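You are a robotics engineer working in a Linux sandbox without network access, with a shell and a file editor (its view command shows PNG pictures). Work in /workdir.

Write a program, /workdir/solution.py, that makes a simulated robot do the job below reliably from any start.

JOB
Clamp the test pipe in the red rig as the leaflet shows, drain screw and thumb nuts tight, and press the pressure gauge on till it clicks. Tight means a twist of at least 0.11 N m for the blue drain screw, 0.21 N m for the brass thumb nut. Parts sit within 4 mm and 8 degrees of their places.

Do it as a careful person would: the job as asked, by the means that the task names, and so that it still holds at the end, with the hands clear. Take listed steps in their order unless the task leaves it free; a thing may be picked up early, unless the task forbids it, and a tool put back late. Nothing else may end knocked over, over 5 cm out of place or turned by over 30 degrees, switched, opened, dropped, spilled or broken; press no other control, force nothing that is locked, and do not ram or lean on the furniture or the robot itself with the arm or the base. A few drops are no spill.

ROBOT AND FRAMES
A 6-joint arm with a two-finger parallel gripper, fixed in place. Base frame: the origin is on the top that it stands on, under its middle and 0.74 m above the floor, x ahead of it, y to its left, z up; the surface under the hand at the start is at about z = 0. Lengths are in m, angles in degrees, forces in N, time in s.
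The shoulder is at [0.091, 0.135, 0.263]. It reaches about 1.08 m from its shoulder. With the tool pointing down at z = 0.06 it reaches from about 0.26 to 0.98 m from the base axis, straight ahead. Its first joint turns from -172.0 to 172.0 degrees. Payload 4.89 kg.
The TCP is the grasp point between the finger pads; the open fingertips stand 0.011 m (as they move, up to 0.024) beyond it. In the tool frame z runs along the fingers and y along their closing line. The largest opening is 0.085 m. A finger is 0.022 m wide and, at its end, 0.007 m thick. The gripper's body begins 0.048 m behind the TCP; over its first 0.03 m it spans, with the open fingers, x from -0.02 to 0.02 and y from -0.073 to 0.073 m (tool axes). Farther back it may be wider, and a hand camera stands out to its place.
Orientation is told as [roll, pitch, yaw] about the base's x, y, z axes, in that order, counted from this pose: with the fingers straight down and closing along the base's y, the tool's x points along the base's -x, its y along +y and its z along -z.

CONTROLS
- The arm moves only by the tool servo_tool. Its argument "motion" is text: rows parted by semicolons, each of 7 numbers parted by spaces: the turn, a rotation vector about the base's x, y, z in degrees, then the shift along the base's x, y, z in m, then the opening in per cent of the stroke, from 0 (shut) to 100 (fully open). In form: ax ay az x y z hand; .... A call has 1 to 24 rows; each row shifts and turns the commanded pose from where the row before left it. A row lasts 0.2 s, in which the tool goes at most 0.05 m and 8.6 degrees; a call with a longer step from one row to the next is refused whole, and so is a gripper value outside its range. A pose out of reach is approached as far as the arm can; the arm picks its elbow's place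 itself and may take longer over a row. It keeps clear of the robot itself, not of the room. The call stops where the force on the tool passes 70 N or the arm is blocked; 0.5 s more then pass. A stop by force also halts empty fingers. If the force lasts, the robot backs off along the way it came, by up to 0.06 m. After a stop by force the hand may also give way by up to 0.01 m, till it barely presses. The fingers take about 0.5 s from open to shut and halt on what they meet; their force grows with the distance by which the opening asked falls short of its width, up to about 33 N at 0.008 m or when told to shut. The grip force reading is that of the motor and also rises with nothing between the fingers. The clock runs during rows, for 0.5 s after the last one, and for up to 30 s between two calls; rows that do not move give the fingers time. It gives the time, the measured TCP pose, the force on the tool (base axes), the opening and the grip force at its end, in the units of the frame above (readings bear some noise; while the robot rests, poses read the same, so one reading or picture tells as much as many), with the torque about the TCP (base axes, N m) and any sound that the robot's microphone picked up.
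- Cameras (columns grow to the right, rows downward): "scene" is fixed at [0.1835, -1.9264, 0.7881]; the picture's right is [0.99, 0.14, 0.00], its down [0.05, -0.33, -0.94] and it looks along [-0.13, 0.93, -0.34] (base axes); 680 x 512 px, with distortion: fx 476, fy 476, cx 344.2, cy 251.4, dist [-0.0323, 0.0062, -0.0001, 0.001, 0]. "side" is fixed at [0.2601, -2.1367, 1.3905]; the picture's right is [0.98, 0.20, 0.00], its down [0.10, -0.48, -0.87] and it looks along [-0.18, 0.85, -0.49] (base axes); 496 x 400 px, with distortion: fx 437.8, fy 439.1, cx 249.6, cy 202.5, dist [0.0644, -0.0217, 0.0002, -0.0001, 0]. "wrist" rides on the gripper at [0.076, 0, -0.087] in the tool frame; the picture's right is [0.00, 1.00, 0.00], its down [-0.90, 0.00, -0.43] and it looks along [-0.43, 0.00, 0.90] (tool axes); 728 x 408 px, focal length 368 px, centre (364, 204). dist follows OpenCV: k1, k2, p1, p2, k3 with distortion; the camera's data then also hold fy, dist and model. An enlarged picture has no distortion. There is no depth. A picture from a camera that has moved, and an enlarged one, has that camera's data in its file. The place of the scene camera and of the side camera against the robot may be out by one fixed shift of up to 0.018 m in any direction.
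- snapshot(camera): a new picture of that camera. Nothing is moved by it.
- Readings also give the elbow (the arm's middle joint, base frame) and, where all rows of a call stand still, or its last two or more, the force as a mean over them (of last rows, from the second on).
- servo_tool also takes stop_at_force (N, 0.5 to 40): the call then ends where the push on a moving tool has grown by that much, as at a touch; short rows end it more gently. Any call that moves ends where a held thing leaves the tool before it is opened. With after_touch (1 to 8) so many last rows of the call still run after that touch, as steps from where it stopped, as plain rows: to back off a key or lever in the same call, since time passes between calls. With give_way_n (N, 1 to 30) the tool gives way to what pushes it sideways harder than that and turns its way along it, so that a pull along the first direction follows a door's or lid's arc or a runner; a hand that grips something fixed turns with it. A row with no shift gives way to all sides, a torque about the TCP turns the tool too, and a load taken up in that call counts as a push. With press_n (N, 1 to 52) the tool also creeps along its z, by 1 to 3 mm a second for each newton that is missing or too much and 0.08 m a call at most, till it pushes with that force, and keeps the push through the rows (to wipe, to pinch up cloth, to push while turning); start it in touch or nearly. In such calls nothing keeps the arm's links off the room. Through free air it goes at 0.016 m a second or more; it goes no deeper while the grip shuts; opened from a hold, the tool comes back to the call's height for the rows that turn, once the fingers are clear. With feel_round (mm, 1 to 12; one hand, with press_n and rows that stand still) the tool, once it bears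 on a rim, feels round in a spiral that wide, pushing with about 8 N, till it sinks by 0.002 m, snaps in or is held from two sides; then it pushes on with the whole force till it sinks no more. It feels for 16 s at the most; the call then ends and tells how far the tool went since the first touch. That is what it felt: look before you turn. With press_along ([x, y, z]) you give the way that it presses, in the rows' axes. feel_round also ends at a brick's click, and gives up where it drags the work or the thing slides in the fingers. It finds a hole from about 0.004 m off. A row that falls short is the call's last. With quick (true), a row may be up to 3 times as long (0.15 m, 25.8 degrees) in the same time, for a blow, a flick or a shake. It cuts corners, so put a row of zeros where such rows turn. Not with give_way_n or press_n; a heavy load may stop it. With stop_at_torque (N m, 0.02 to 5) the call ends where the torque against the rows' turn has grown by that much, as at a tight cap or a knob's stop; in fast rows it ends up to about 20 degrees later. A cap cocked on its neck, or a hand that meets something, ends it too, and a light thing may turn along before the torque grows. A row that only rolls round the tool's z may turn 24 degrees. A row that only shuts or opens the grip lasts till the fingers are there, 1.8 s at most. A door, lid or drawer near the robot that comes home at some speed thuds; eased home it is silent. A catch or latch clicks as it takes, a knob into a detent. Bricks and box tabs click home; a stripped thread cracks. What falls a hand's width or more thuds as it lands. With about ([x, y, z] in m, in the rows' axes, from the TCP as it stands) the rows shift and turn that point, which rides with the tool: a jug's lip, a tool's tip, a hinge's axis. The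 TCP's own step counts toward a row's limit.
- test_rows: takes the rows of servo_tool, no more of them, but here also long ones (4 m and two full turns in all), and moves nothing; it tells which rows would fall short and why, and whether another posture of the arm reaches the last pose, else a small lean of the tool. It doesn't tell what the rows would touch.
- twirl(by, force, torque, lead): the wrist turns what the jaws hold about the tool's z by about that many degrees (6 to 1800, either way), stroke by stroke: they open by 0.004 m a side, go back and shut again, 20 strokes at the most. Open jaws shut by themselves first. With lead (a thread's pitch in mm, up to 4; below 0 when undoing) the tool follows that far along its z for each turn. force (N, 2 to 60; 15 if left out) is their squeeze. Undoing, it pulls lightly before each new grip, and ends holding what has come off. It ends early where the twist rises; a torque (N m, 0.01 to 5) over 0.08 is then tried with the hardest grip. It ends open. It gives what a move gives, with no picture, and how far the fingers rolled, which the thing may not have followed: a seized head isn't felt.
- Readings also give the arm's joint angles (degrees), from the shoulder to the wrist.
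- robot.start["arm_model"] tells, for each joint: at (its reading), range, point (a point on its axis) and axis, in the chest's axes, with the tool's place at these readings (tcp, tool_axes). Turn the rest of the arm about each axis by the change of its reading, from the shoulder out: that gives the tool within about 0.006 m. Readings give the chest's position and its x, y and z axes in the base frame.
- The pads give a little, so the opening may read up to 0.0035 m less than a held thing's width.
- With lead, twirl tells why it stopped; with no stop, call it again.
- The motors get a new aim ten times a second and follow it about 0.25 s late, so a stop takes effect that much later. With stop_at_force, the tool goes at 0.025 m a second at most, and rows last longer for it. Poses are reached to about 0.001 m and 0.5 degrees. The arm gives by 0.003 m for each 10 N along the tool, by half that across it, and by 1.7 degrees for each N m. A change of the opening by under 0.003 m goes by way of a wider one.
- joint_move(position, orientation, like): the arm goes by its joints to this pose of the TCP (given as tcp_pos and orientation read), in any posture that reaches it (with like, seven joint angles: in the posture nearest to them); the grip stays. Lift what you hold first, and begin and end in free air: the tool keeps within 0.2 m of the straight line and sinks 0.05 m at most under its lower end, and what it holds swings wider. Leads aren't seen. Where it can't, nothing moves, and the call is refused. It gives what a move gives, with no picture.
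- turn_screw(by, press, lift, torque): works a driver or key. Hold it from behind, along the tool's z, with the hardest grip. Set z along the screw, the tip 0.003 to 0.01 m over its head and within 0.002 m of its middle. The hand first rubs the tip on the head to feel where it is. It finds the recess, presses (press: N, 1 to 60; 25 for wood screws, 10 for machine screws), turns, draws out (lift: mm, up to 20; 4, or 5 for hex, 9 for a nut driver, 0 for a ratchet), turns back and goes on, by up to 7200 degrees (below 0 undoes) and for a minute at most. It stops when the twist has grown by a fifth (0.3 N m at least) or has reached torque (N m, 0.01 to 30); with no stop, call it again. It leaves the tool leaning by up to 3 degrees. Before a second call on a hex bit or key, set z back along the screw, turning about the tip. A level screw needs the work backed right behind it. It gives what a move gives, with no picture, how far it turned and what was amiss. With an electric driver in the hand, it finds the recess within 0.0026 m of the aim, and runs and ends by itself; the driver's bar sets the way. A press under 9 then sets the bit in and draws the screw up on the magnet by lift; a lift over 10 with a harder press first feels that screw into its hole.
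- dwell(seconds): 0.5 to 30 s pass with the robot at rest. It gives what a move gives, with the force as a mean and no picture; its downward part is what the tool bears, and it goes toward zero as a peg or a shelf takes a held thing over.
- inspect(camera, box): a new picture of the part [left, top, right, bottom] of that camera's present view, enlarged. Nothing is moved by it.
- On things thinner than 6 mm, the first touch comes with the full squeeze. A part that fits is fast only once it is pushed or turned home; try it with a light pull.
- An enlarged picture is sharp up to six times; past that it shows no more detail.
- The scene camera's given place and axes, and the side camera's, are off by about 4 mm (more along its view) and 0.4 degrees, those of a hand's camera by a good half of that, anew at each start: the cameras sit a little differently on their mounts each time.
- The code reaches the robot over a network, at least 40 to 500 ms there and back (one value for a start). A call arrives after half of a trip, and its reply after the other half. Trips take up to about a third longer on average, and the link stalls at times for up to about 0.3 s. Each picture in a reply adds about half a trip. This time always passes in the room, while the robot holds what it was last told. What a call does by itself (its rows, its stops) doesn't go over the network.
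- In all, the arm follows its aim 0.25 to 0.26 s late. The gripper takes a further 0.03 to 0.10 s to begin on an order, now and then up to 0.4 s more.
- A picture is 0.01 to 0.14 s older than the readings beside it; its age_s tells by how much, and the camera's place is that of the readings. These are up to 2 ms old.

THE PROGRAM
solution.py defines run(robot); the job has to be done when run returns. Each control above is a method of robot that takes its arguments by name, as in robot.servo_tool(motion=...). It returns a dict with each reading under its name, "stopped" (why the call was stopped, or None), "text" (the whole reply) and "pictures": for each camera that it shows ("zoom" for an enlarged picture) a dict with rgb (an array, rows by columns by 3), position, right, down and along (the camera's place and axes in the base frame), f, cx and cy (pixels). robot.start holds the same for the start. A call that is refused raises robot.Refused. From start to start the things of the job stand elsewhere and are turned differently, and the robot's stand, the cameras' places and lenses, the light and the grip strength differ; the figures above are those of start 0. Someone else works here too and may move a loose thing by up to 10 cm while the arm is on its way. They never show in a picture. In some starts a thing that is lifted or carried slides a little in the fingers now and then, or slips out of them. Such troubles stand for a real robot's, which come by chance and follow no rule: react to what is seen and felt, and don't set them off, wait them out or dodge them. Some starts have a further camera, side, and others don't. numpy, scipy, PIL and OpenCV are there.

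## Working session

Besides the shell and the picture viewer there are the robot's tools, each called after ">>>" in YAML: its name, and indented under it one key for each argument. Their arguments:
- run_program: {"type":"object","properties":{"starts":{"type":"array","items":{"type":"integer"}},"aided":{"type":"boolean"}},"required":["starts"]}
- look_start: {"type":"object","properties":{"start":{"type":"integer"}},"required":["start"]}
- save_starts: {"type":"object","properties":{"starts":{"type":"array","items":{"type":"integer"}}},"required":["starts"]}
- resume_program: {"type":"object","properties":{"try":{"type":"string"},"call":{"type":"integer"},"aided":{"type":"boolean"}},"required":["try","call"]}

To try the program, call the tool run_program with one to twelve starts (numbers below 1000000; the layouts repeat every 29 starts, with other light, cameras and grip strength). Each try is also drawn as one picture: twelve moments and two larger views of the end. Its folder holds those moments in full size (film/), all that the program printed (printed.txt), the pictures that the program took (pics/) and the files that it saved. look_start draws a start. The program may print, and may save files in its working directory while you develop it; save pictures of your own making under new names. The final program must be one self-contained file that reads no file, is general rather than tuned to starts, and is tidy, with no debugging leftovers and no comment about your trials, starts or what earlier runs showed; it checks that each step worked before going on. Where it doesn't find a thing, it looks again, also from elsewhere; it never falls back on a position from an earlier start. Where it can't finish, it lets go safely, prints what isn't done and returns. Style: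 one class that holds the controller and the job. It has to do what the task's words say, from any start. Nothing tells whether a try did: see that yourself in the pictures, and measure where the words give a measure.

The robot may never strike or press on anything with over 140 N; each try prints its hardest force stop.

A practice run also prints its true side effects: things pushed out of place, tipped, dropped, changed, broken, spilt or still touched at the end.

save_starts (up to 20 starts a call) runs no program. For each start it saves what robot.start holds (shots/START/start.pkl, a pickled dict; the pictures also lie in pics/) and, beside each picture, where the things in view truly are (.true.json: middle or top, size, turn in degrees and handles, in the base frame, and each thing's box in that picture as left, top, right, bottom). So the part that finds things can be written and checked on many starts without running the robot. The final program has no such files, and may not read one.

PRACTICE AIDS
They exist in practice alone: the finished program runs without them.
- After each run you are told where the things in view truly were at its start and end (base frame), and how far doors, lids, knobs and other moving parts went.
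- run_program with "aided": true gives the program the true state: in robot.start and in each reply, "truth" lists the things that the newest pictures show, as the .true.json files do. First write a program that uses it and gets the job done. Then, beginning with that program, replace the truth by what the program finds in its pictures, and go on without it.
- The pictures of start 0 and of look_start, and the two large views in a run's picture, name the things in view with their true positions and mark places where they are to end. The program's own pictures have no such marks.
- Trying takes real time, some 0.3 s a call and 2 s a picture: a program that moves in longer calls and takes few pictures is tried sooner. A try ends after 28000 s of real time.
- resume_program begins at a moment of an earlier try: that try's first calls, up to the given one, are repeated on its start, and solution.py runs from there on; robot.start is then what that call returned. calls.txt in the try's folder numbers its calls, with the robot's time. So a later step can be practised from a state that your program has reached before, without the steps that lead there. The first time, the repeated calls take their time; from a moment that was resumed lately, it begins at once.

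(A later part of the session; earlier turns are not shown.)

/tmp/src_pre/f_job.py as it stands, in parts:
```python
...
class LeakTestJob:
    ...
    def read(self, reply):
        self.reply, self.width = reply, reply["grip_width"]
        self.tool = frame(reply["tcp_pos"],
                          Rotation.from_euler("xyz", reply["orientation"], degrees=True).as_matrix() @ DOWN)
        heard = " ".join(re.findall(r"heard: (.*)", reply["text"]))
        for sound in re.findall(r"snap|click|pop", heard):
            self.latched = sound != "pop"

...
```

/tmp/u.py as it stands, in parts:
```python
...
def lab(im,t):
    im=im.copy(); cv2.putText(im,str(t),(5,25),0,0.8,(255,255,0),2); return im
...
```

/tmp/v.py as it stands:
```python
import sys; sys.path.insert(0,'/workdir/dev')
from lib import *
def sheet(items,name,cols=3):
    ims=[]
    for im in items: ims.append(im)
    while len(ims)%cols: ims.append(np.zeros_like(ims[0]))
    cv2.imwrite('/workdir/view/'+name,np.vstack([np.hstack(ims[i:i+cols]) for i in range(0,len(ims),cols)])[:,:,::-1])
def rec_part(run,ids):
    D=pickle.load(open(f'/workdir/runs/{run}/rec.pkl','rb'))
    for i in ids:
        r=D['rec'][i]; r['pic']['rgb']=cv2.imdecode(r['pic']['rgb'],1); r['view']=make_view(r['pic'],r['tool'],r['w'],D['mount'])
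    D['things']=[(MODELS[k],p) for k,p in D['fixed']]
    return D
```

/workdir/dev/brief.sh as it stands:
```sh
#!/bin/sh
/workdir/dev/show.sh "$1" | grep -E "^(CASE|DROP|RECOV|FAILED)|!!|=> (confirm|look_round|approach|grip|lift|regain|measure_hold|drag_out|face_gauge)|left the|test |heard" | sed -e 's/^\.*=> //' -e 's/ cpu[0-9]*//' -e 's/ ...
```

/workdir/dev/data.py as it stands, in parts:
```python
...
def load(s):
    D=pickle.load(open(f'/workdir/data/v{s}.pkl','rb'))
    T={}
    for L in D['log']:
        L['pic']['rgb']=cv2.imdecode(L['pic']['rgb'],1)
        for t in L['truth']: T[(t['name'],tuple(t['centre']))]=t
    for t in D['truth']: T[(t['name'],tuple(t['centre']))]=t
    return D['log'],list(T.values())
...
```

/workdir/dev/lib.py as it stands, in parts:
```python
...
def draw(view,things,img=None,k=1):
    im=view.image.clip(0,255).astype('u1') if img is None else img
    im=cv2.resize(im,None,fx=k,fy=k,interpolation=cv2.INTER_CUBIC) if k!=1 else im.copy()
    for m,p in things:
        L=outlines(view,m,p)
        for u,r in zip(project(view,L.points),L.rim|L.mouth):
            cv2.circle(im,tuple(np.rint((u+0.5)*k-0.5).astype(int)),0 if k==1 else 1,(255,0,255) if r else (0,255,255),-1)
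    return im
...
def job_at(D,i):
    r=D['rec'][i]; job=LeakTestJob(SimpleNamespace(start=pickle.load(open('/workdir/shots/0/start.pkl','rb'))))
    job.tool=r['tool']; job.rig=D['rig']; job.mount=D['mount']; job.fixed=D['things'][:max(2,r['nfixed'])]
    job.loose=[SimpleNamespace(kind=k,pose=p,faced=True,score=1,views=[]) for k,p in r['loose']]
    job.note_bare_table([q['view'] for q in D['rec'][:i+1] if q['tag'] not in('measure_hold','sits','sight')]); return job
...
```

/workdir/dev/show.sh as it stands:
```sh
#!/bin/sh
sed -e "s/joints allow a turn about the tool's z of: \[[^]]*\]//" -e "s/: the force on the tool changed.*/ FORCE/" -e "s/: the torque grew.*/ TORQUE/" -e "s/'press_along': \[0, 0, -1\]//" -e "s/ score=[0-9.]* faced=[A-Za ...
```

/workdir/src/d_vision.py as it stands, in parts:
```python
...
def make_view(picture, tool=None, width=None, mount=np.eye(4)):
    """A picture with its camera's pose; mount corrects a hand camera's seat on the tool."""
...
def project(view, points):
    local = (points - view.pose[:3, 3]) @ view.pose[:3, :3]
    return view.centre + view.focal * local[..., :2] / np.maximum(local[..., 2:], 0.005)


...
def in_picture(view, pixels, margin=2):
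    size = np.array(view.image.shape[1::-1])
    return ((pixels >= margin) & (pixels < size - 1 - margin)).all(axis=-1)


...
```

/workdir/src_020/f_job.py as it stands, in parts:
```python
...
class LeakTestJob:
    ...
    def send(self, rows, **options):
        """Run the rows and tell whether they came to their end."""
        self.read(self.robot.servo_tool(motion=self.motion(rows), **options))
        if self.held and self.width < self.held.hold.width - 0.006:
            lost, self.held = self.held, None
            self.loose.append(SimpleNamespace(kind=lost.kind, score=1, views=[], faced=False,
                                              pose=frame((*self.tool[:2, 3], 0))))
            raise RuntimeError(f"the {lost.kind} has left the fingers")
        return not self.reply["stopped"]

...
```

>>> run_program:
  starts: [2,7,14,21,5,11]
  aided: true

```text
start 2: the program ran to its end; ended at 1670 s after 629 calls; force stops 0; side effects: none; picture: runs/036_start2/film.png
truly, at the start (base frame, m): black seal middle [0.196, -0.476, 0.01], turned 8.0 degrees; test pipe middle [0.24, -0.285, 0.04], turned -25.0 degrees; orange plug middle [0.354, -0.19, 0.026], turned 101.0 degrees; clamp bar middle [0.482, -0.386, 0.015], turned -53.0 degrees; black washer middle [0.42, -0.584, 0.004], turned 112.0 degrees; black washer middle [0.257, -0.384, 0.004], turned -147.0 degrees; blue drain screw middle [0.311, -0.307, 0.017], turned 20.0 degrees; brass thumb nut middle [0.564, -0.428, 0.008], turned 117.0 degrees; brass thumb nut middle [0.383, -0.278, 0.008], turned -24.0 degrees; pressure gauge middle [0.294, -0.538, 0.039], turned -156.0 degrees; leaflet middle [0.602, -0.198, 0.133], turned -50.0 degrees
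truly, at the end (base frame, m): black seal middle [0.52, -0.551, 0.01], turned -51.0 degrees; test pipe middle [0.24, -0.285, 0.04], turned -25.0 degrees; orange plug middle [0.354, -0.19, 0.026], turned 101.0 degrees; clamp bar middle [0.482, -0.386, 0.015], turned -53.0 degrees; black washer middle [0.42, -0.584, 0.004], turned 112.0 degrees; black washer middle [0.257, -0.384, 0.004], turned -147.0 degrees; blue drain screw middle [0.311, -0.307, 0.017], turned 20.0 degrees; brass thumb nut middle [0.564, -0.428, 0.008], turned 117.0 degrees; brass thumb nut middle [0.383, -0.278, 0.008], turned -24.0 degrees; pressure gauge middle [0.26, -0.57, 0.039], turned 10.0 degrees
RECOVERED gauge
RECOVERED gauge
RECOVERED seal
FAILED gauge the gauge could not be gripped
RECOVERED gauge
calls 629 pictures 99 t 1670.1 cpu 433 MB 395

start 7: the program ran to its end; ended at 819 s after 426 calls; force stops 0; side effects: none; picture: runs/036_start7/film.png
truly, at the start (base frame, m): black seal middle [0.2, -0.47, 0.01], turned -4.0 degrees; test pipe middle [0.296, -0.598, 0.04], turned 5.0 degrees; orange plug middle [0.375, -0.309, 0.026], turned -44.0 degrees; clamp bar middle [0.343, -0.106, 0.006], turned -171.0 degrees; black washer middle [0.612, -0.506, 0.004], turned -44.0 degrees; black washer middle [0.368, -0.667, 0.004], turned -159.0 degrees; blue drain screw middle [0.296, -0.287, 0.017], turned -98.0 degrees; brass thumb nut middle [0.621, -0.589, 0.008], turned -12.0 degrees; brass thumb nut middle [0.498, -0.624, 0.008], turned -103.0 degrees; pressure gauge middle [0.46, -0.575, 0.039], turned -164.0 degrees
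truly, at the end (base frame, m): black seal middle [0.26, -0.71, 0.01], turned 88.0 degrees; test pipe middle [0.296, -0.598, 0.04], turned 5.0 degrees; orange plug middle [0.373, -0.311, 0.026], turned -46.0 degrees; clamp bar middle [0.343, -0.106, 0.006], turned -171.0 degrees; black washer middle [0.612, -0.506, 0.004], turned -44.0 degrees; black washer middle [0.368, -0.667, 0.004], turned -159.0 degrees; blue drain screw middle [0.296, -0.287, 0.017], turned -98.0 degrees; brass thumb nut middle [0.621, -0.589, 0.008], turned -12.0 degrees; brass thumb nut middle [0.498, -0.624, 0.008], turned -103.0 degrees; pressure gauge middle [0.261, -0.39, 0.039], turned 10.0 degrees; leaflet middle [0.626, -0.275, 0.133], turned -47.0 degrees
RECOVERED gauge
FAILED gauge the gauge has left the fingers
RECOVERED seal
RECOVERED gauge
RECOVERED gauge
calls 426 pictures 67 t 819.3 cpu 124 MB 385

start 14: the program ran to its end; ended at 838 s after 394 calls; force stops 0; side effects: none; picture: runs/036_start14/film.png
truly, at the start (base frame, m): black seal middle [0.349, -0.596, 0.01], turned -65.0 degrees; test pipe middle [0.309, -0.236, 0.04], turned 4.0 degrees; orange plug middle [0.198, -0.279, 0.026], turned 104.0 degrees; clamp bar middle [0.487, -0.372, 0.016], turned -61.0 degrees; black washer middle [0.49, -0.438, 0.004], turned -141.0 degrees; black washer middle [0.556, -0.53, 0.004], turned 135.0 degrees; blue drain screw middle [0.329, -0.091, 0.017], turned -52.0 degrees; brass thumb nut middle [0.637, -0.485, 0.008], turned 163.0 degrees; brass thumb nut middle [0.589, -0.346, 0.008], turned 180.0 degrees; pressure gauge middle [0.499, -0.257, 0.039], turned -63.0 degrees
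truly, at the end (base frame, m): black seal middle [0.26, -0.551, 0.01], turned -149.0 degrees; test pipe middle [0.309, -0.236, 0.04], turned 4.0 degrees; orange plug middle [0.198, -0.279, 0.026], turned 104.0 degrees; clamp bar middle [0.487, -0.372, 0.016], turned -61.0 degrees; black washer middle [0.49, -0.438, 0.004], turned -141.0 degrees; black washer middle [0.556, -0.53, 0.004], turned 135.0 degrees; blue drain screw middle [0.329, -0.091, 0.017], turned -52.0 degrees; brass thumb nut middle [0.637, -0.485, 0.008], turned 163.0 degrees; brass thumb nut middle [0.589, -0.346, 0.008], turned 180.0 degrees; pressure gauge middle [0.381, -0.609, 0.039], turned -160.0 degrees
RECOVERED gauge
RECOVERED gauge
RECOVERED seal
RECOVERED gauge
RECOVERED gauge
calls 394 pictures 62 t 837.8 cpu 162 MB 431

start 21: the program ran to its end; ended at 630 s after 316 calls; force stops 0; side effects: none; picture: runs/036_start21/film.png
truly, at the start (base frame, m): black seal middle [0.223, -0.544, 0.01], turned -65.0 degrees; test pipe middle [0.144, -0.248, 0.04], turned -53.0 degrees; orange plug middle [0.325, -0.296, 0.026], turned -144.0 degrees; clamp bar middle [0.652, -0.614, 0.013], turned -51.0 degrees; blue drain screw middle [0.28, -0.381, 0.017], turned -145.0 degrees; brass thumb nut middle [0.47, -0.629, 0.008], turned 99.0 degrees; brass thumb nut middle [0.552, -0.541, 0.008], turned 106.0 degrees; pressure gauge middle [0.649, -0.503, 0.039], turned 150.0 degrees
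truly, at the end (base frame, m): black seal middle [0.26, -0.59, 0.01], turned 60.0 degrees; test pipe middle [0.144, -0.248, 0.04], turned -53.0 degrees; orange plug middle [0.325, -0.296, 0.026], turned -144.0 degrees; clamp bar middle [0.652, -0.614, 0.013], turned -51.0 degrees; blue drain screw middle [0.28, -0.381, 0.017], turned -145.0 degrees; brass thumb nut middle [0.47, -0.629, 0.008], turned 99.0 degrees; brass thumb nut middle [0.552, -0.541, 0.008], turned 106.0 degrees; pressure gauge middle [0.342, -0.67, 0.039], turned 10.0 degrees
RECOVERED gauge
RECOVERED gauge
RECOVERED seal
RECOVERED gauge
RECOVERED gauge
calls 316 pictures 57 t 629.6 cpu 102 MB 377

start 5: the program ran to its end; ended at 851 s after 390 calls; force stops 0; side effects: none; picture: runs/036_start5/film.png
truly, at the start (base frame, m): black seal middle [0.392, -0.396, 0.01], turned 49.0 degrees; test pipe middle [0.291, -0.439, 0.04], turned 174.0 degrees; orange plug middle [0.185, -0.579, 0.026], turned -112.0 degrees; clamp bar middle [0.457, -0.712, 0.006], turned 27.0 degrees; black washer middle [0.516, -0.594, 0.004], turned -62.0 degrees; black washer middle [0.471, -0.385, 0.004], turned -89.0 degrees; blue drain screw middle [0.302, -0.352, 0.017], turned 93.0 degrees; brass thumb nut middle [0.567, -0.775, 0.008], turned 177.0 degrees; brass thumb nut middle [0.636, -0.554, 0.008], turned 54.0 degrees; pressure gauge middle [0.711, -0.8, 0.039], turned 27.0 degrees; leaflet middle [0.608, -0.332, 0.133], turned -44.0 degrees
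truly, at the end (base frame, m): black seal middle [0.218, -0.671, 0.01], turned -59.0 degrees; test pipe middle [0.291, -0.439, 0.04], turned 174.0 degrees; orange plug middle [0.18, -0.575, 0.026], turned -115.0 degrees; clamp bar middle [0.457, -0.712, 0.006], turned 27.0 degrees; black washer middle [0.516, -0.594, 0.004], turned -62.0 degrees; black washer middle [0.471, -0.385, 0.004], turned -89.0 degrees; blue drain screw middle [0.302, -0.352, 0.017], turned 93.0 degrees; brass thumb nut middle [0.567, -0.775, 0.008], turned 177.0 degrees; brass thumb nut middle [0.636, -0.554, 0.008], turned 54.0 degrees; pressure gauge middle [0.191, -0.64, 0.026], turned 146.0 degrees; leaflet middle [0.608, -0.332, 0.133], turned -44.0 degrees
RECOVERED gauge
FAILED gauge the gauge has left the fingers
RECOVERED seal
FAILED seal something lies where the seal was to stand
FAILED gauge no gauge is to be found within reach
FAILED gauge no gauge is to be found within reach
calls 390 pictures 96 t 850.9 cpu 271 MB 364

start 11: the program ran to its end; ended at 972 s after 413 calls; force stops 0; side effects: none; picture: runs/036_start11/film.png
truly, at the start (base frame, m): black seal middle [0.245, -0.279, 0.01], turned -17.0 degrees; test pipe middle [0.062, -0.309, 0.04], turned 37.0 degrees; orange plug middle [0.39, -0.255, 0.026], turned 156.0 degrees; clamp bar middle [0.562, -0.383, 0.013], turned -30.0 degrees; black washer middle [0.408, -0.578, 0.004], turned 43.0 degrees; black washer middle [0.58, -0.573, 0.004], turned -137.0 degrees; blue drain screw middle [0.312, -0.219, 0.017], turned 95.0 degrees; brass thumb nut middle [0.27, -0.48, 0.008], turned 44.0 degrees; brass thumb nut middle [0.314, -0.655, 0.008], turned -35.0 degrees; pressure gauge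 middle [0.496, -0.61, 0.039], turned -30.0 degrees; leaflet middle [0.677, -0.233, 0.133], turned -46.0 degrees
truly, at the end (base frame, m): black seal middle [0.499, -0.55, 0.01], turned -58.0 degrees; test pipe middle [0.062, -0.309, 0.04], turned 37.0 degrees; orange plug middle [0.39, -0.255, 0.026], turned 156.0 degrees; clamp bar middle [0.562, -0.383, 0.013], turned -30.0 degrees; black washer middle [0.411, -0.577, 0.004], turned 44.0 degrees; black washer middle [0.58, -0.573, 0.004], turned -137.0 degrees; blue drain screw middle [0.312, -0.219, 0.017], turned 95.0 degrees; brass thumb nut middle [0.258, -0.468, 0.008], turned 51.0 degrees; brass thumb nut middle [0.314, -0.655, 0.008], turned -35.0 degrees; pressure gauge middle [0.281, -0.572, 0.039], turned -170.0 degrees
FAILED gauge the gauge has left the fingers
RECOVERED gauge
RECOVERED seal
RECOVERED gauge
RECOVERED gauge
calls 413 pictures 71 t 972.1 cpu 158 MB 444
```

```bash
cd /workdir; for s in 2 7; do echo == $s; dev/brief.sh runs/036_start$s/log.txt 175 | grep -v "^approach\|^lift True\|^grip True\|heard" | sed 's/{kind=gauge pose=//; s/ faced=False//; s/ faced=True/F/' | head -75; done
```

```text
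== 2
CASE gauge
face_gauge None {gauge (293 -538 0)y-157 t0.0}
hold width=0.024 cost=0.200} direct
confirm True {gauge (293 -537 0)y-156 t0.0} TRUE [((294 -538 0) -156 0)]
hold width=0.024 cost=0.001} direct
DROP gauge
DROP tilt 46.151049103579915
look_round None {gauge (191 -471 34)y132 t101.0}[101 74 124 146] TRUE [((216 -500 27) -49 98)]
hold width=0.024 cost=7.161} aside
confirm True {gauge (191 -472 34)y132 t101.0} TRUE [((216 -500 27) -49 98)]
hold width=0.024 cost=7.160} aside
measure_hold None in tool (32 0 51) tilt -40 was (33 0 51) base (260 -590 96)y-90 t0 TRUE [((260 -591 94) 90 3)]
face_gauge None {gauge (260 -590 0)y90 t0.0}
hold width=0.024 cost=0.006} direct
confirm True {gauge (262 -593 0)y90 t0.0} TRUE [((261 -593 0) 90 0)]
hold width=0.024 cost=0.002} direct
RECOVERED gauge
measure_hold None in tool (0 0 62) tilt -0 was (-0 -0 63) base (260 -590 95)y10 t0 TRUE [((261 -590 95) 10 0)]
CASE gauge
hold width=0.024 cost=0.001} direct
confirm True {gauge (260 -591 0)y11 t0.0} TRUE [((260 -591 0) 10 0)]
hold width=0.024 cost=0.004} direct
DROP gauge
DROP tilt 46.36062254902595
look_round None {gauge (264 -528 75)y-62 t169.0}[169] TRUE [((261 -522 38) 121 169)]
hold width=0.024 cost=20.719} aside
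confirm True {gauge (264 -528 75)y-59 t169.0} TRUE [((261 -522 38) 121 169)]
hold width=0.024 cost=20.736} aside
measure_hold None in tool (-42 0 -16) tilt 56 was (-42 -0 -15) base (259 -590 106)y80 t73 TRUE [((266 -553 117) -99 74)]
look_round None {gauge (259 -589 10)y80 t74.0}[74 101 124 80] TRUE [((266 -554 21) -100 73)]
hold width=0.024 cost=6.054} aside
confirm True {gauge (259 -590 10)y80 t74.0} TRUE [((266 -554 21) -100 73)]
hold width=0.024 cost=6.046} aside
measure_hold None in tool (-30 -0 52) tilt 35 was (-30 0 53) base (259 -589 94)y-50 t0 TRUE [((260 -590 93) 130 1)]
face_gauge None {gauge (260 -590 0)y130 t0.0}
hold width=0.024 cost=0.108} direct
confirm True {gauge (262 -591 0)y129 t0.0} TRUE [((261 -592 0) 130 0)]
hold width=0.024 cost=0.003} direct
RECOVERED gauge
measure_hold None in tool (0 0 62) tilt -0 was (-0 -0 63) base (261 -590 95)y10 t0 TRUE [((262 -590 94) 10 0)]
CASE seal
hold width=0.041 cost=0.012} direct
confirm True {seal (195 -475 0)y-2 t0.0} TRUE [((195 -475 0) 8 0)]
hold width=0.041 cost=0.001} direct
DROP seal
look_round None {seal (178 -495 0)y-1 t0.0}[0] TRUE [((178 -495 0) 7 0)]
hold width=0.041 cost=0.009} direct
confirm True {seal (178 -494 0)y-1 t0.0} TRUE [((178 -495 0) 7 0)]
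hold width=0.041 cost=0.002} direct
RECOVERED seal
measure_hold None in tool (-0 0 32) tilt -0 was (-0 0 32) base (519 -550 93)y-60 t0 TRUE [((520 -550 94) -51 0)]
CASE gauge
hold width=0.024 cost=0.007} direct
confirm True {gauge (260 -590 0)y10 t0.0} TRUE [((261 -590 0) 10 0)]
hold width=0.024 cost=0.001} direct
DROP gauge
look_round None {gauge (220 -385 13)y-121 t80.0}[80 90 90 89] TRUE [((250 -408 19) 60 76)]
look_round None {gauge (218 -386 13)y-120 t80.0}[80 90 84 74] TRUE [((249 -409 19) 59 76)]
drag_out True
look_round None {gauge (218 -386 13)y48 t80.0}[80 90 80 90] TRUE [((249 -409 19) 59 76)]
drag_out True
look_round None {gauge (217 -386 13)y-120 t80.0}[80 86 90 74] TRUE [((248 -409 19) 59 76)]
drag_out True
look_round None {gauge (218 -387 13)y48 t80.0}[80 85 90 85] TRUE [((248 -409 19) 59 76)]
drag_out True
look_round None {gauge (216 -386 13)y-120 t80.0}[80 83 90 80] TRUE [((247 -409 19) 59 77)]
drag_out True
look_round None {gauge (216 -387 13)y-120 t80.0}[80 83 90 83] TRUE [((247 -410 18) 59 77)]
drag_out True
look_round None {gauge (216 -387 13)y-120 t80.0}[80 90 90 80] TRUE [((247 -410 18) 59 77)]
drag_out True
look_round None {gauge (214 -389 13)y47 t80.0}[80 90 90 83] TRUE [((245 -412 18) 57 78)]
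drag_out True
look_round None {gauge (214 -388 13)y-121 t80.0}[80 90 90 80] TRUE [((244 -412 18) 56 78)]
drag_out True
== 7
CASE gauge
face_gauge None {gauge (460 -574 0)y-163 t0.0}
hold width=0.050 cost=5.668} aside
confirm True {gauge (460 -574 0)y-164 t0.0} TRUE [((460 -575 0) -164 0)]
hold width=0.050 cost=5.670} aside
measure_hold None in tool (-9 -0 61) tilt 9 was (-10 -0 61) base (259 -712 94)y90 t0 TRUE [((258 -712 94) 90 0)]
hold width=0.024 cost=0.217} direct
confirm True {gauge (259 -704 -0)y89 t0.0} TRUE [((258 -705 0) 90 0)]
hold width=0.024 cost=0.004} direct
DROP gauge
DROP tilt -61.88078790578068
look_round None {gauge (507 -582 75)y-110 t169.1}[169 74 101] TRUE [((510 -576 38) 70 169)]
hold width=0.024 cost=20.645} aside
confirm True {gauge (507 -582 75)y-109 t169.1} TRUE [((510 -576 38) 70 169)]
hold width=0.024 cost=20.640} aside
measure_hold None in tool (-42 -0 -11) tilt 62 was (-43 -0 -11) base (260 -708 105)y79 t74 TRUE [((267 -672 116) -102 74)]
look_round None {gauge (259 -710 10)y79 t74.0}[74 101 90 126] TRUE [((266 -674 21) -100 73)]
hold width=0.024 cost=11.018} aside
confirm True {gauge (260 -709 10)y80 t74.0} TRUE [((266 -674 21) -100 73)]
hold width=0.024 cost=10.970} aside
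measure_hold None in tool (-47 -0 35) tilt 64 was (-45 0 34) base (259 -709 92)y-40 t1 TRUE [((259 -710 93) 140 1)]
face_gauge None {gauge (260 -710 0)y140 t0.0}
hold width=0.024 cost=0.119} direct
confirm True {gauge (261 -709 -0)y140 t0.0} TRUE [((260 -711 0) 140 0)]
hold width=0.024 cost=0.000} direct
RECOVERED gauge
measure_hold None in tool (-0 -0 70) tilt -0 was (0 -0 63) base (258 -710 88)y10 t0 TRUE [((258 -710 88) 10 0)]
CASE gauge
hold width=0.024 cost=0.001} direct
confirm True {gauge (259 -710 0)y10 t0.0} TRUE [((259 -710 0) 10 0)]
hold width=0.024 cost=0.002} direct
DROP gauge
 #146 t286 servo24 (262 -707 219) u153 o [0 0 -168.8] j 84 F [0 -0 0.9] T [-0.02 0 0.02] w0 g29 stopped in row 8: the held thing left the tool; the commanded pose is now the m
FAILED gauge the gauge has left the fingers
CASE seal
hold width=0.041 cost=0.009} direct
confirm True {seal (200 -470 -0)y0 t0.0} TRUE [((200 -470 0) -4 0)]
hold width=0.041 cost=0.000} direct
DROP seal
DROP tilt -62.859850363036635
look_round None TRUE [((267 -647 24) -147 39)]
look_round None {seal (261 -645 19)y-180 t180.0}[180 0] TRUE [((267 -647 24) -147 39)]
hold width=0.056 cost=24.016} aside
confirm True {seal (260 -646 19)y-180 t180.0} TRUE [((267 -647 24) -147 39)]
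hold width=0.056 cost=24.023} aside
grip False
hold width=0.056 cost=24.037} aside
confirm True {seal (260 -645 19)y-179 t180.0} TRUE [((267 -647 24) -147 39)]
hold width=0.056 cost=24.059} aside
grip False
hold width=0.056 cost=26.400} aside
confirm True {seal (260 -646 19)y-179 t180.0} TRUE [((267 -647 24) -147 39)]
hold width=0.056 cost=26.341} aside
grip False
hold width=0.056 cost=26.483} aside
confirm True {seal (260 -645 19)y-179 t180.0} TRUE [((267 -647 24) -147 39)]
hold width=0.056 cost=26.474} aside
measure_hold None in tool (-1 0 12) tilt -52 was (-1 0 12) base (260 -709 114)y150 t179 TRUE [((266 -713 120) -176 39)]
look_round None {seal (257 -705 0)y-0 t0.0}[0] TRUE [((257 -706 0) 176 0)]
hold width=0.041 cost=0.006} direct
confirm True {seal (257 -705 0)y-1 t0.0} TRUE [((257 -706 0) 176 0)]
hold width=0.041 cost=0.002} direct
RECOVERED seal
measure_hold None in tool (0 -0 32) tilt 0 was (0 0 32) base (259 -709 95)y-90 t0 TRUE [((259 -710 96) 88 0)]
CASE gauge
look_round None {gauge (234 -595 10)y-6 t90.0}[90 80] TRUE [((230 -634 12) 173 90)]
hold width=0.050 cost=11.351} aside
confirm True {gauge (234 -596 10)y-6 t90.0} TRUE [((230 -634 12) 173 90)]
hold width=0.050 cost=11.518} aside
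 #266 test would fall short: row 13 (row 13: the arm would meet the robots body; short by 0.01 m and 0 degrees; no clear posture reaches the last pose from here; it does with 
 #267 test would fall short: row 13 (row 13: the arm would meet the robots body; short by 0.014 m and 0 degrees; no clear posture reaches the last pose from here; it does with
measure_hold None in tool (31 0 52) tilt -45 was (30 0 51) base (540 -529 94)y0 t0 TRUE [((540 -528 95) -180 1)]
face_gauge None {gauge (540 -530 0)y180 t0.0}
hold width=0.024 cost=0.304} direct
confirm True {gauge (539 -528 0)y179 t0.0} TRUE [((540 -530 0) -180 0)]
```

```bash
cd /workdir; export OMP_NUM_THREADS=1 OPENBLAS_NUM_THREADS=1; grep -n "drag_out" -A14 runs/036_start2/log.txt | head -48 | cut -c1-230; echo == 5; dev/brief.sh runs/036_start5/log.txt 175 | grep -v "^approach\|^lift True\|^grip True" | sed -n '18,60p'
```

```text
359:.drag_out {kind=gauge pose=(220.4 -385.7 13.6)y-121 t80.0 score=0.463 faced=False}
360-    #234 t513 servo24  (257.8 -419.9 215.4)  o [0.2, 0.0, 68.7] j -150.2 F [-0.8, -0.7, 0.0] T [0.0, 0.03, -0.01] w84.9 g0
361-    #235 t515 servo4  (258.7 -419.0 134.9)  o [0.2, -0.1, 68.6] j -149.9 F [0.1, -0.7, 1.1] T [0.01, -0.02, 0.01] w84.9 g0
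362-    #236 t516 servo1  (258.6 -418.8 134.7)  o [0.2, 0.0, 68.5] j -149.9 F [-0.06, -0.03, -0.07] T [-0.02, 0.02, -0.03] w0.0 g28
363-    #237 t521 servo16 {'stop_at_force': 4} (258.1 -419.9 64.7)  o [0.2, 0.0, 68.5] j -150.0 F [0.0, -0.8, 0.0] T [-0.02, -0.01, -0.02] w0.0 g28 stopped in row 16: the force on the tool changed by as much as was asked; the comm
364-    #238 t524 servo12 {'press_n': 7, 'give_way_n': 10} (226.2 -457.9 38.5)  o [0.2, -0.1, 68.5] j -154.5 F [0.8, -0.2, 0.3] T [-0.03, 0.01, -0.02] w0.0 g28
365-    #239 t525 servo3  (226.0 -457.5 129.5)  o [0.1, 0.1, 68.5] j -154.5 F [0.4, -0.1, 0.4] T [0.05, -0.03, 0.03] w0.0 g28
366-..look_round gauge (226.1 -457.6 64.6) ()
367-    #241 t531 servo24  (241.9 -521.3 207.9)  o [9.1, 31.6, -63.2] j -17.5 F [0.9, -0.4, 0.9] T [0.04, 0.03, 0.02] w85.4 g0
368-    #242 t533 servo5  (243.7 -531.5 207.2)  o [-4.2, 37.1, -87.6] j 3.0 F [0.13, -0.1, -0.16] T [-0.01, -0.02, 0.01] w85.4 g0
369-    #243 look 41 look_at
370-    #245 t537 servo10  (193.8 -416.5 214.3)  o [10.3, 8.1, -98.5] j 2.2 F [-0.12, 0.18, 0.31] T [0.01, -0.01, -0.01] w85.4 g0
371-    #246 look 42 look_at
372-..=> look_round None {kind=gauge pose=(218.9 -386.3 13.6)y-120 t80.0 score=0.346 faced=False}[80, 90, 84, 74] TRUE [('(249.0 -409.0 19.0)', 59.0, 76)] cpu103
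373:.=> drag_out True  cpu103
374-.approach {kind=gauge pose=(218.9 -386.3 13.6)y-120 t80.0 score=0.346 faced=False} [1] 0 [0]
375-.=> approach None NONE cpu103
376:.drag_out {kind=gauge pose=(218.9 -386.3 13.6)y-120 t80.0 score=0.346 faced=False}
377-    #248 t556 servo24  (250.1 -419.7 214.2)  o [-0.4, -1.2, 48.2] j -131.4 F [-0.5, -0.6, -0.2] T [0.01, -0.02, 0.03] w85.4 g0
378-    #249 t558 servo7  (256.8 -419.0 134.8)  o [0.0, -0.1, 68.5] j -150.1 F [0.2, 0.3, 0.0] T [0.0, 0.02, 0.0] w85.4 g0
379-    #250 t560 servo1  (256.8 -419.0 135.1)  o [0.0, 0.0, 68.5] j -150.1 F [0.21, -0.08, -0.25] T [0.02, 0.04, 0.01] w0.0 g28
380-    #251 t564 servo16 {'stop_at_force': 4} (257.0 -419.3 64.1)  o [-0.1, 0.0, 68.4] j -150.1 F [0.5, -0.7, 1.2] T [0.02, 0.0, 0.0] w0.0 g28 stopped in row 16: the force on the tool changed by as much as was asked; the commande
381-    #252 t567 servo12 {'press_n': 7, 'give_way_n': 10} (224.9 -457.7 38.9)  o [-0.1, 0.0, 68.5] j -154.7 F [0.2, 0.2, 0.1] T [-0.01, -0.02, 0.03] w0.0 g28
382-    #253 t569 servo3  (223.9 -457.2 129.7)  o [-0.1, 0.1, 68.5] j -154.8 F [0.6, 0.2, 0.0] T [0.0, 0.01, -0.01] w0.0 g28
383-..look_round gauge (225.1 -457.7 65.2) ()
384-    #255 t575 servo24  (240.8 -521.4 207.6)  o [9.4, 31.4, -63.1] j -17.8 F [0.1, -0.4, 0.5] T [0.01, 0.0, 0.02] w85.1 g0
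385-    #256 t577 servo5  (243.2 -531.2 207.8)  o [-3.6, 37.0, -87.2] j 2.5 F [-0.02, -0.06, 0.38] T [-0.01, -0.01, -0.07] w85.1 g0
386-    #257 look 43 look_at
387-    #259 t580 servo10  (193.4 -416.1 214.1)  o [10.4, 8.1, -98.4] j 2.0 F [-0.3, 0.35, -0.54] T [-0.05, -0.02, 0.0] w85.1 g0
388-    #260 look 44 look_at
389-..=> look_round None {kind=gauge pose=(218.6 -386.7 13.6)y48 t80.0 score=0.418 faced=False}[80, 90, 80, 90] TRUE [('(249.0 -409.0 19.0)', 59.0, 76)] cpu116
390:.=> drag_out True  cpu116
391-.approach {kind=gauge pose=(218.6 -386.7 13.6)y48 t80.0 score=0.418 faced=False} [1] 0 [0]
392-.=> approach None NONE cpu116
393:.drag_out {kind=gauge pose=(218.6 -386.7 13.6)y48 t80.0 score=0.418 faced=False}
394-    #262 t599 servo24  (248.3 -419.8 214.0)  o [-0.5, -1.6, 48.4] j -132.0 F [-0.5, -0.2, 0.0] T [0.02, -0.03, 0.02] w85.1 g0
395-    #263 t601 servo7  (257.0 -420.0 134.3)  o [0.0, -0.3, 68.2] j -149.9 F [1.0, -0.1, 0.7] T [0.0, -0.01, -0.03] w85.1 g0
396-    #264 t603 servo1  (256.9 -420.0 134.0)  o [-0.1, -0.2, 68.2] j -149.9 F [-0.12, 0.01, 0.03] T [0.02, 0.03, 0.0] w0.1 g25
397-    #265 t607 servo16 {'stop_at_force': 4} (257.3 -420.0 63.9)  o [-0.1, -0.3, 68.2] j -149.9 F [-0.2, -1.0, 0.9] T [0.01, 0.0, 0.03] w0.1 g24 stopped in row 16: the force on the tool changed by as much as was asked; the comma
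398-    #266 t610 servo12 {'press_n': 7, 'give_way_n': 10} (224.5 -458.6 38.9)  o [-0.1, -0.3, 68.2] j -154.5 F [0.7, -0.3, -0.3] T [-0.02, -0.01, 0.0] w0.1 g24
399-    #267 t612 servo3  (224.7 -458.3 129.1)  o [-0.1, -0.2, 68.2] j -154.5 F [0.9, 0.2, 0.0] T [0.02, 0.01, 0.0] w0.1 g24
400-..look_round gauge (225.0 -457.7 64.2) ()
401-    #269 t618 servo24  (240.5 -520.1 207.8)  o [9.5, 31.6, -63.4] j -17.6 F [-0.2, 1.0, -0.3] T [0.03, -0.02, -0.02] w85.2 g0
402-    #270 t620 servo5  (242.8 -530.1 208.0)  o [-3.8, 37.4, -87.4] j 2.7 F [-0.07, -0.21, -0.27] T [0.01, 0.01, -0.02] w85.2 g0
403-    #271 look 45 look_at
404-    #273 t624 servo10  (193.6 -416.5 214.2)  o [10.3, 8.6, -98.4] j 2.1 F [-0.13, 0.36, -0.4] T [0.01, 0.02, -0.02] w85.2 g0
405-    #274 look 46 look_at
406-..=> look_round None {kind=gauge pose=(217.8 -386.6 13.6)y-120 t80.0 score=0.363 faced=False}[80, 86, 90, 74] TRUE [('(248.0 -409.0 19.0)', 59.0, 76)] cpu132
== 5
hold width=0.024 cost=0.220} direct
confirm True {gauge (262 -691 0)y80 t0.0} TRUE [((261 -691 0) 80 0)]
hold width=0.024 cost=0.000} direct
RECOVERED gauge
measure_hold None in tool (-0 -0 62) tilt 0 was (-0 -0 63) base (260 -690 95)y10 t1 TRUE [((260 -690 95) 10 0)]
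CASE gauge
hold width=0.024 cost=0.001} direct
confirm True {gauge (259 -689 0)y9 t0.0} TRUE [((259 -689 0) 10 0)]
hold width=0.024 cost=0.003} direct
DROP gauge
 #123 t248 servo21 (257 -681 151) u87 o [5 2 178.8] j 96 F [-0 0 0.5] T [0.03 -0.03 0.0] w0 g34 stopped in row 8: the held thing left the tool; the commanded pose is now the m
FAILED gauge the gauge has left the fingers
CASE seal
hold width=0.041 cost=0.070} direct
confirm True {seal (393 -395 0)y1 t0.0} TRUE [((392 -396 0) 49 0)]
hold width=0.041 cost=0.001} direct
DROP seal
DROP tilt -68.63704259295153
look_round None {seal (298 -668 0)y0 t0.0}[0 176] TRUE [((298 -668 0) 170 0)]
hold width=0.041 cost=0.001} direct
confirm True {seal (298 -667 0)y0 t0.0} TRUE [((298 -668 0) 170 0)]
hold width=0.041 cost=0.000} direct
grip False
hold width=0.041 cost=0.075} direct
confirm True {seal (298 -668 0)y-3 t0.0} TRUE [((298 -668 0) 170 0)]
hold width=0.041 cost=0.008} direct
RECOVERED seal
measure_hold None in tool (-0 0 33) tilt -0 was (-0 0 32) base (260 -689 94)y-60 t0 TRUE [((260 -690 95) 113 0)]
.!! set_aside RuntimeError(something lies where the seal was to stand)
FAILED seal something lies where the seal was to stand
CASE gauge
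look_round None {gauge (273 -706 0)y128 t0.0}[0] TRUE [((274 -706 0) -52 0)]
face_gauge None {gauge (273 -706 0)y-52 t0.0}
hold width=0.024 cost=0.199} direct
confirm True {gauge (274 -706 0)y-52 t0.0} TRUE [((274 -706 0) -52 0)]
hold width=0.024 cost=0.001} direct
DROP gauge
 #193 t378 heard: thud
look_round None TRUE [((191 -640 26) 146 106)]
look_round None TRUE [((191 -640 26) 146 106)]
look_round None TRUE [((191 -640 26) 146 106)]
look_round None TRUE [((191 -640 26) 146 106)]
look_round None TRUE [((191 -640 26) 146 106)]
```

```bash
cd /workdir; export OMP_NUM_THREADS=1 OPENBLAS_NUM_THREADS=1; cat > /tmp/w.py <<'E'
exec(open('/tmp/u.py').read())
ims=[]
for run,cond in (('036_start2',lambda t:75<t['tilt']<79 and t['centre'][1]>-0.42),('036_start5',lambda t:abs(t['centre'][0]-0.191)<0.003)):
    D=pickle.load(open(f'runs/{run}/rec.pkl','rb')); n=0
    for i,r in enumerate(D['rec']):
        T=[t for t in r['truth'] or [] if t['name']=='pressure gauge' and cond(t)]
        if T and n<6:
            v=make_view(dict(r['pic'],rgb=cv2.imdecode(r['pic']['rgb'],1)),r['tool'],r['w'],D['mount']); c=np.array(T[0]['centre'])
            u=np.rint(project(v,c[None])[0]).astype(int)
            if not in_picture(v,u[None],30)[0]: continue
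            im=cv2.copyMakeBorder(draw(v,[],k=2),150,150,150,150,0); ims.append(lab(im[2*u[1]:2*u[1]+300,2*u[0]:2*u[0]+300],f"{i} t{T[0]['tilt']}")); n+=1
sheet(ims,'s.png',6)
E
python /tmp/w.py
```

```text
(no output)
```

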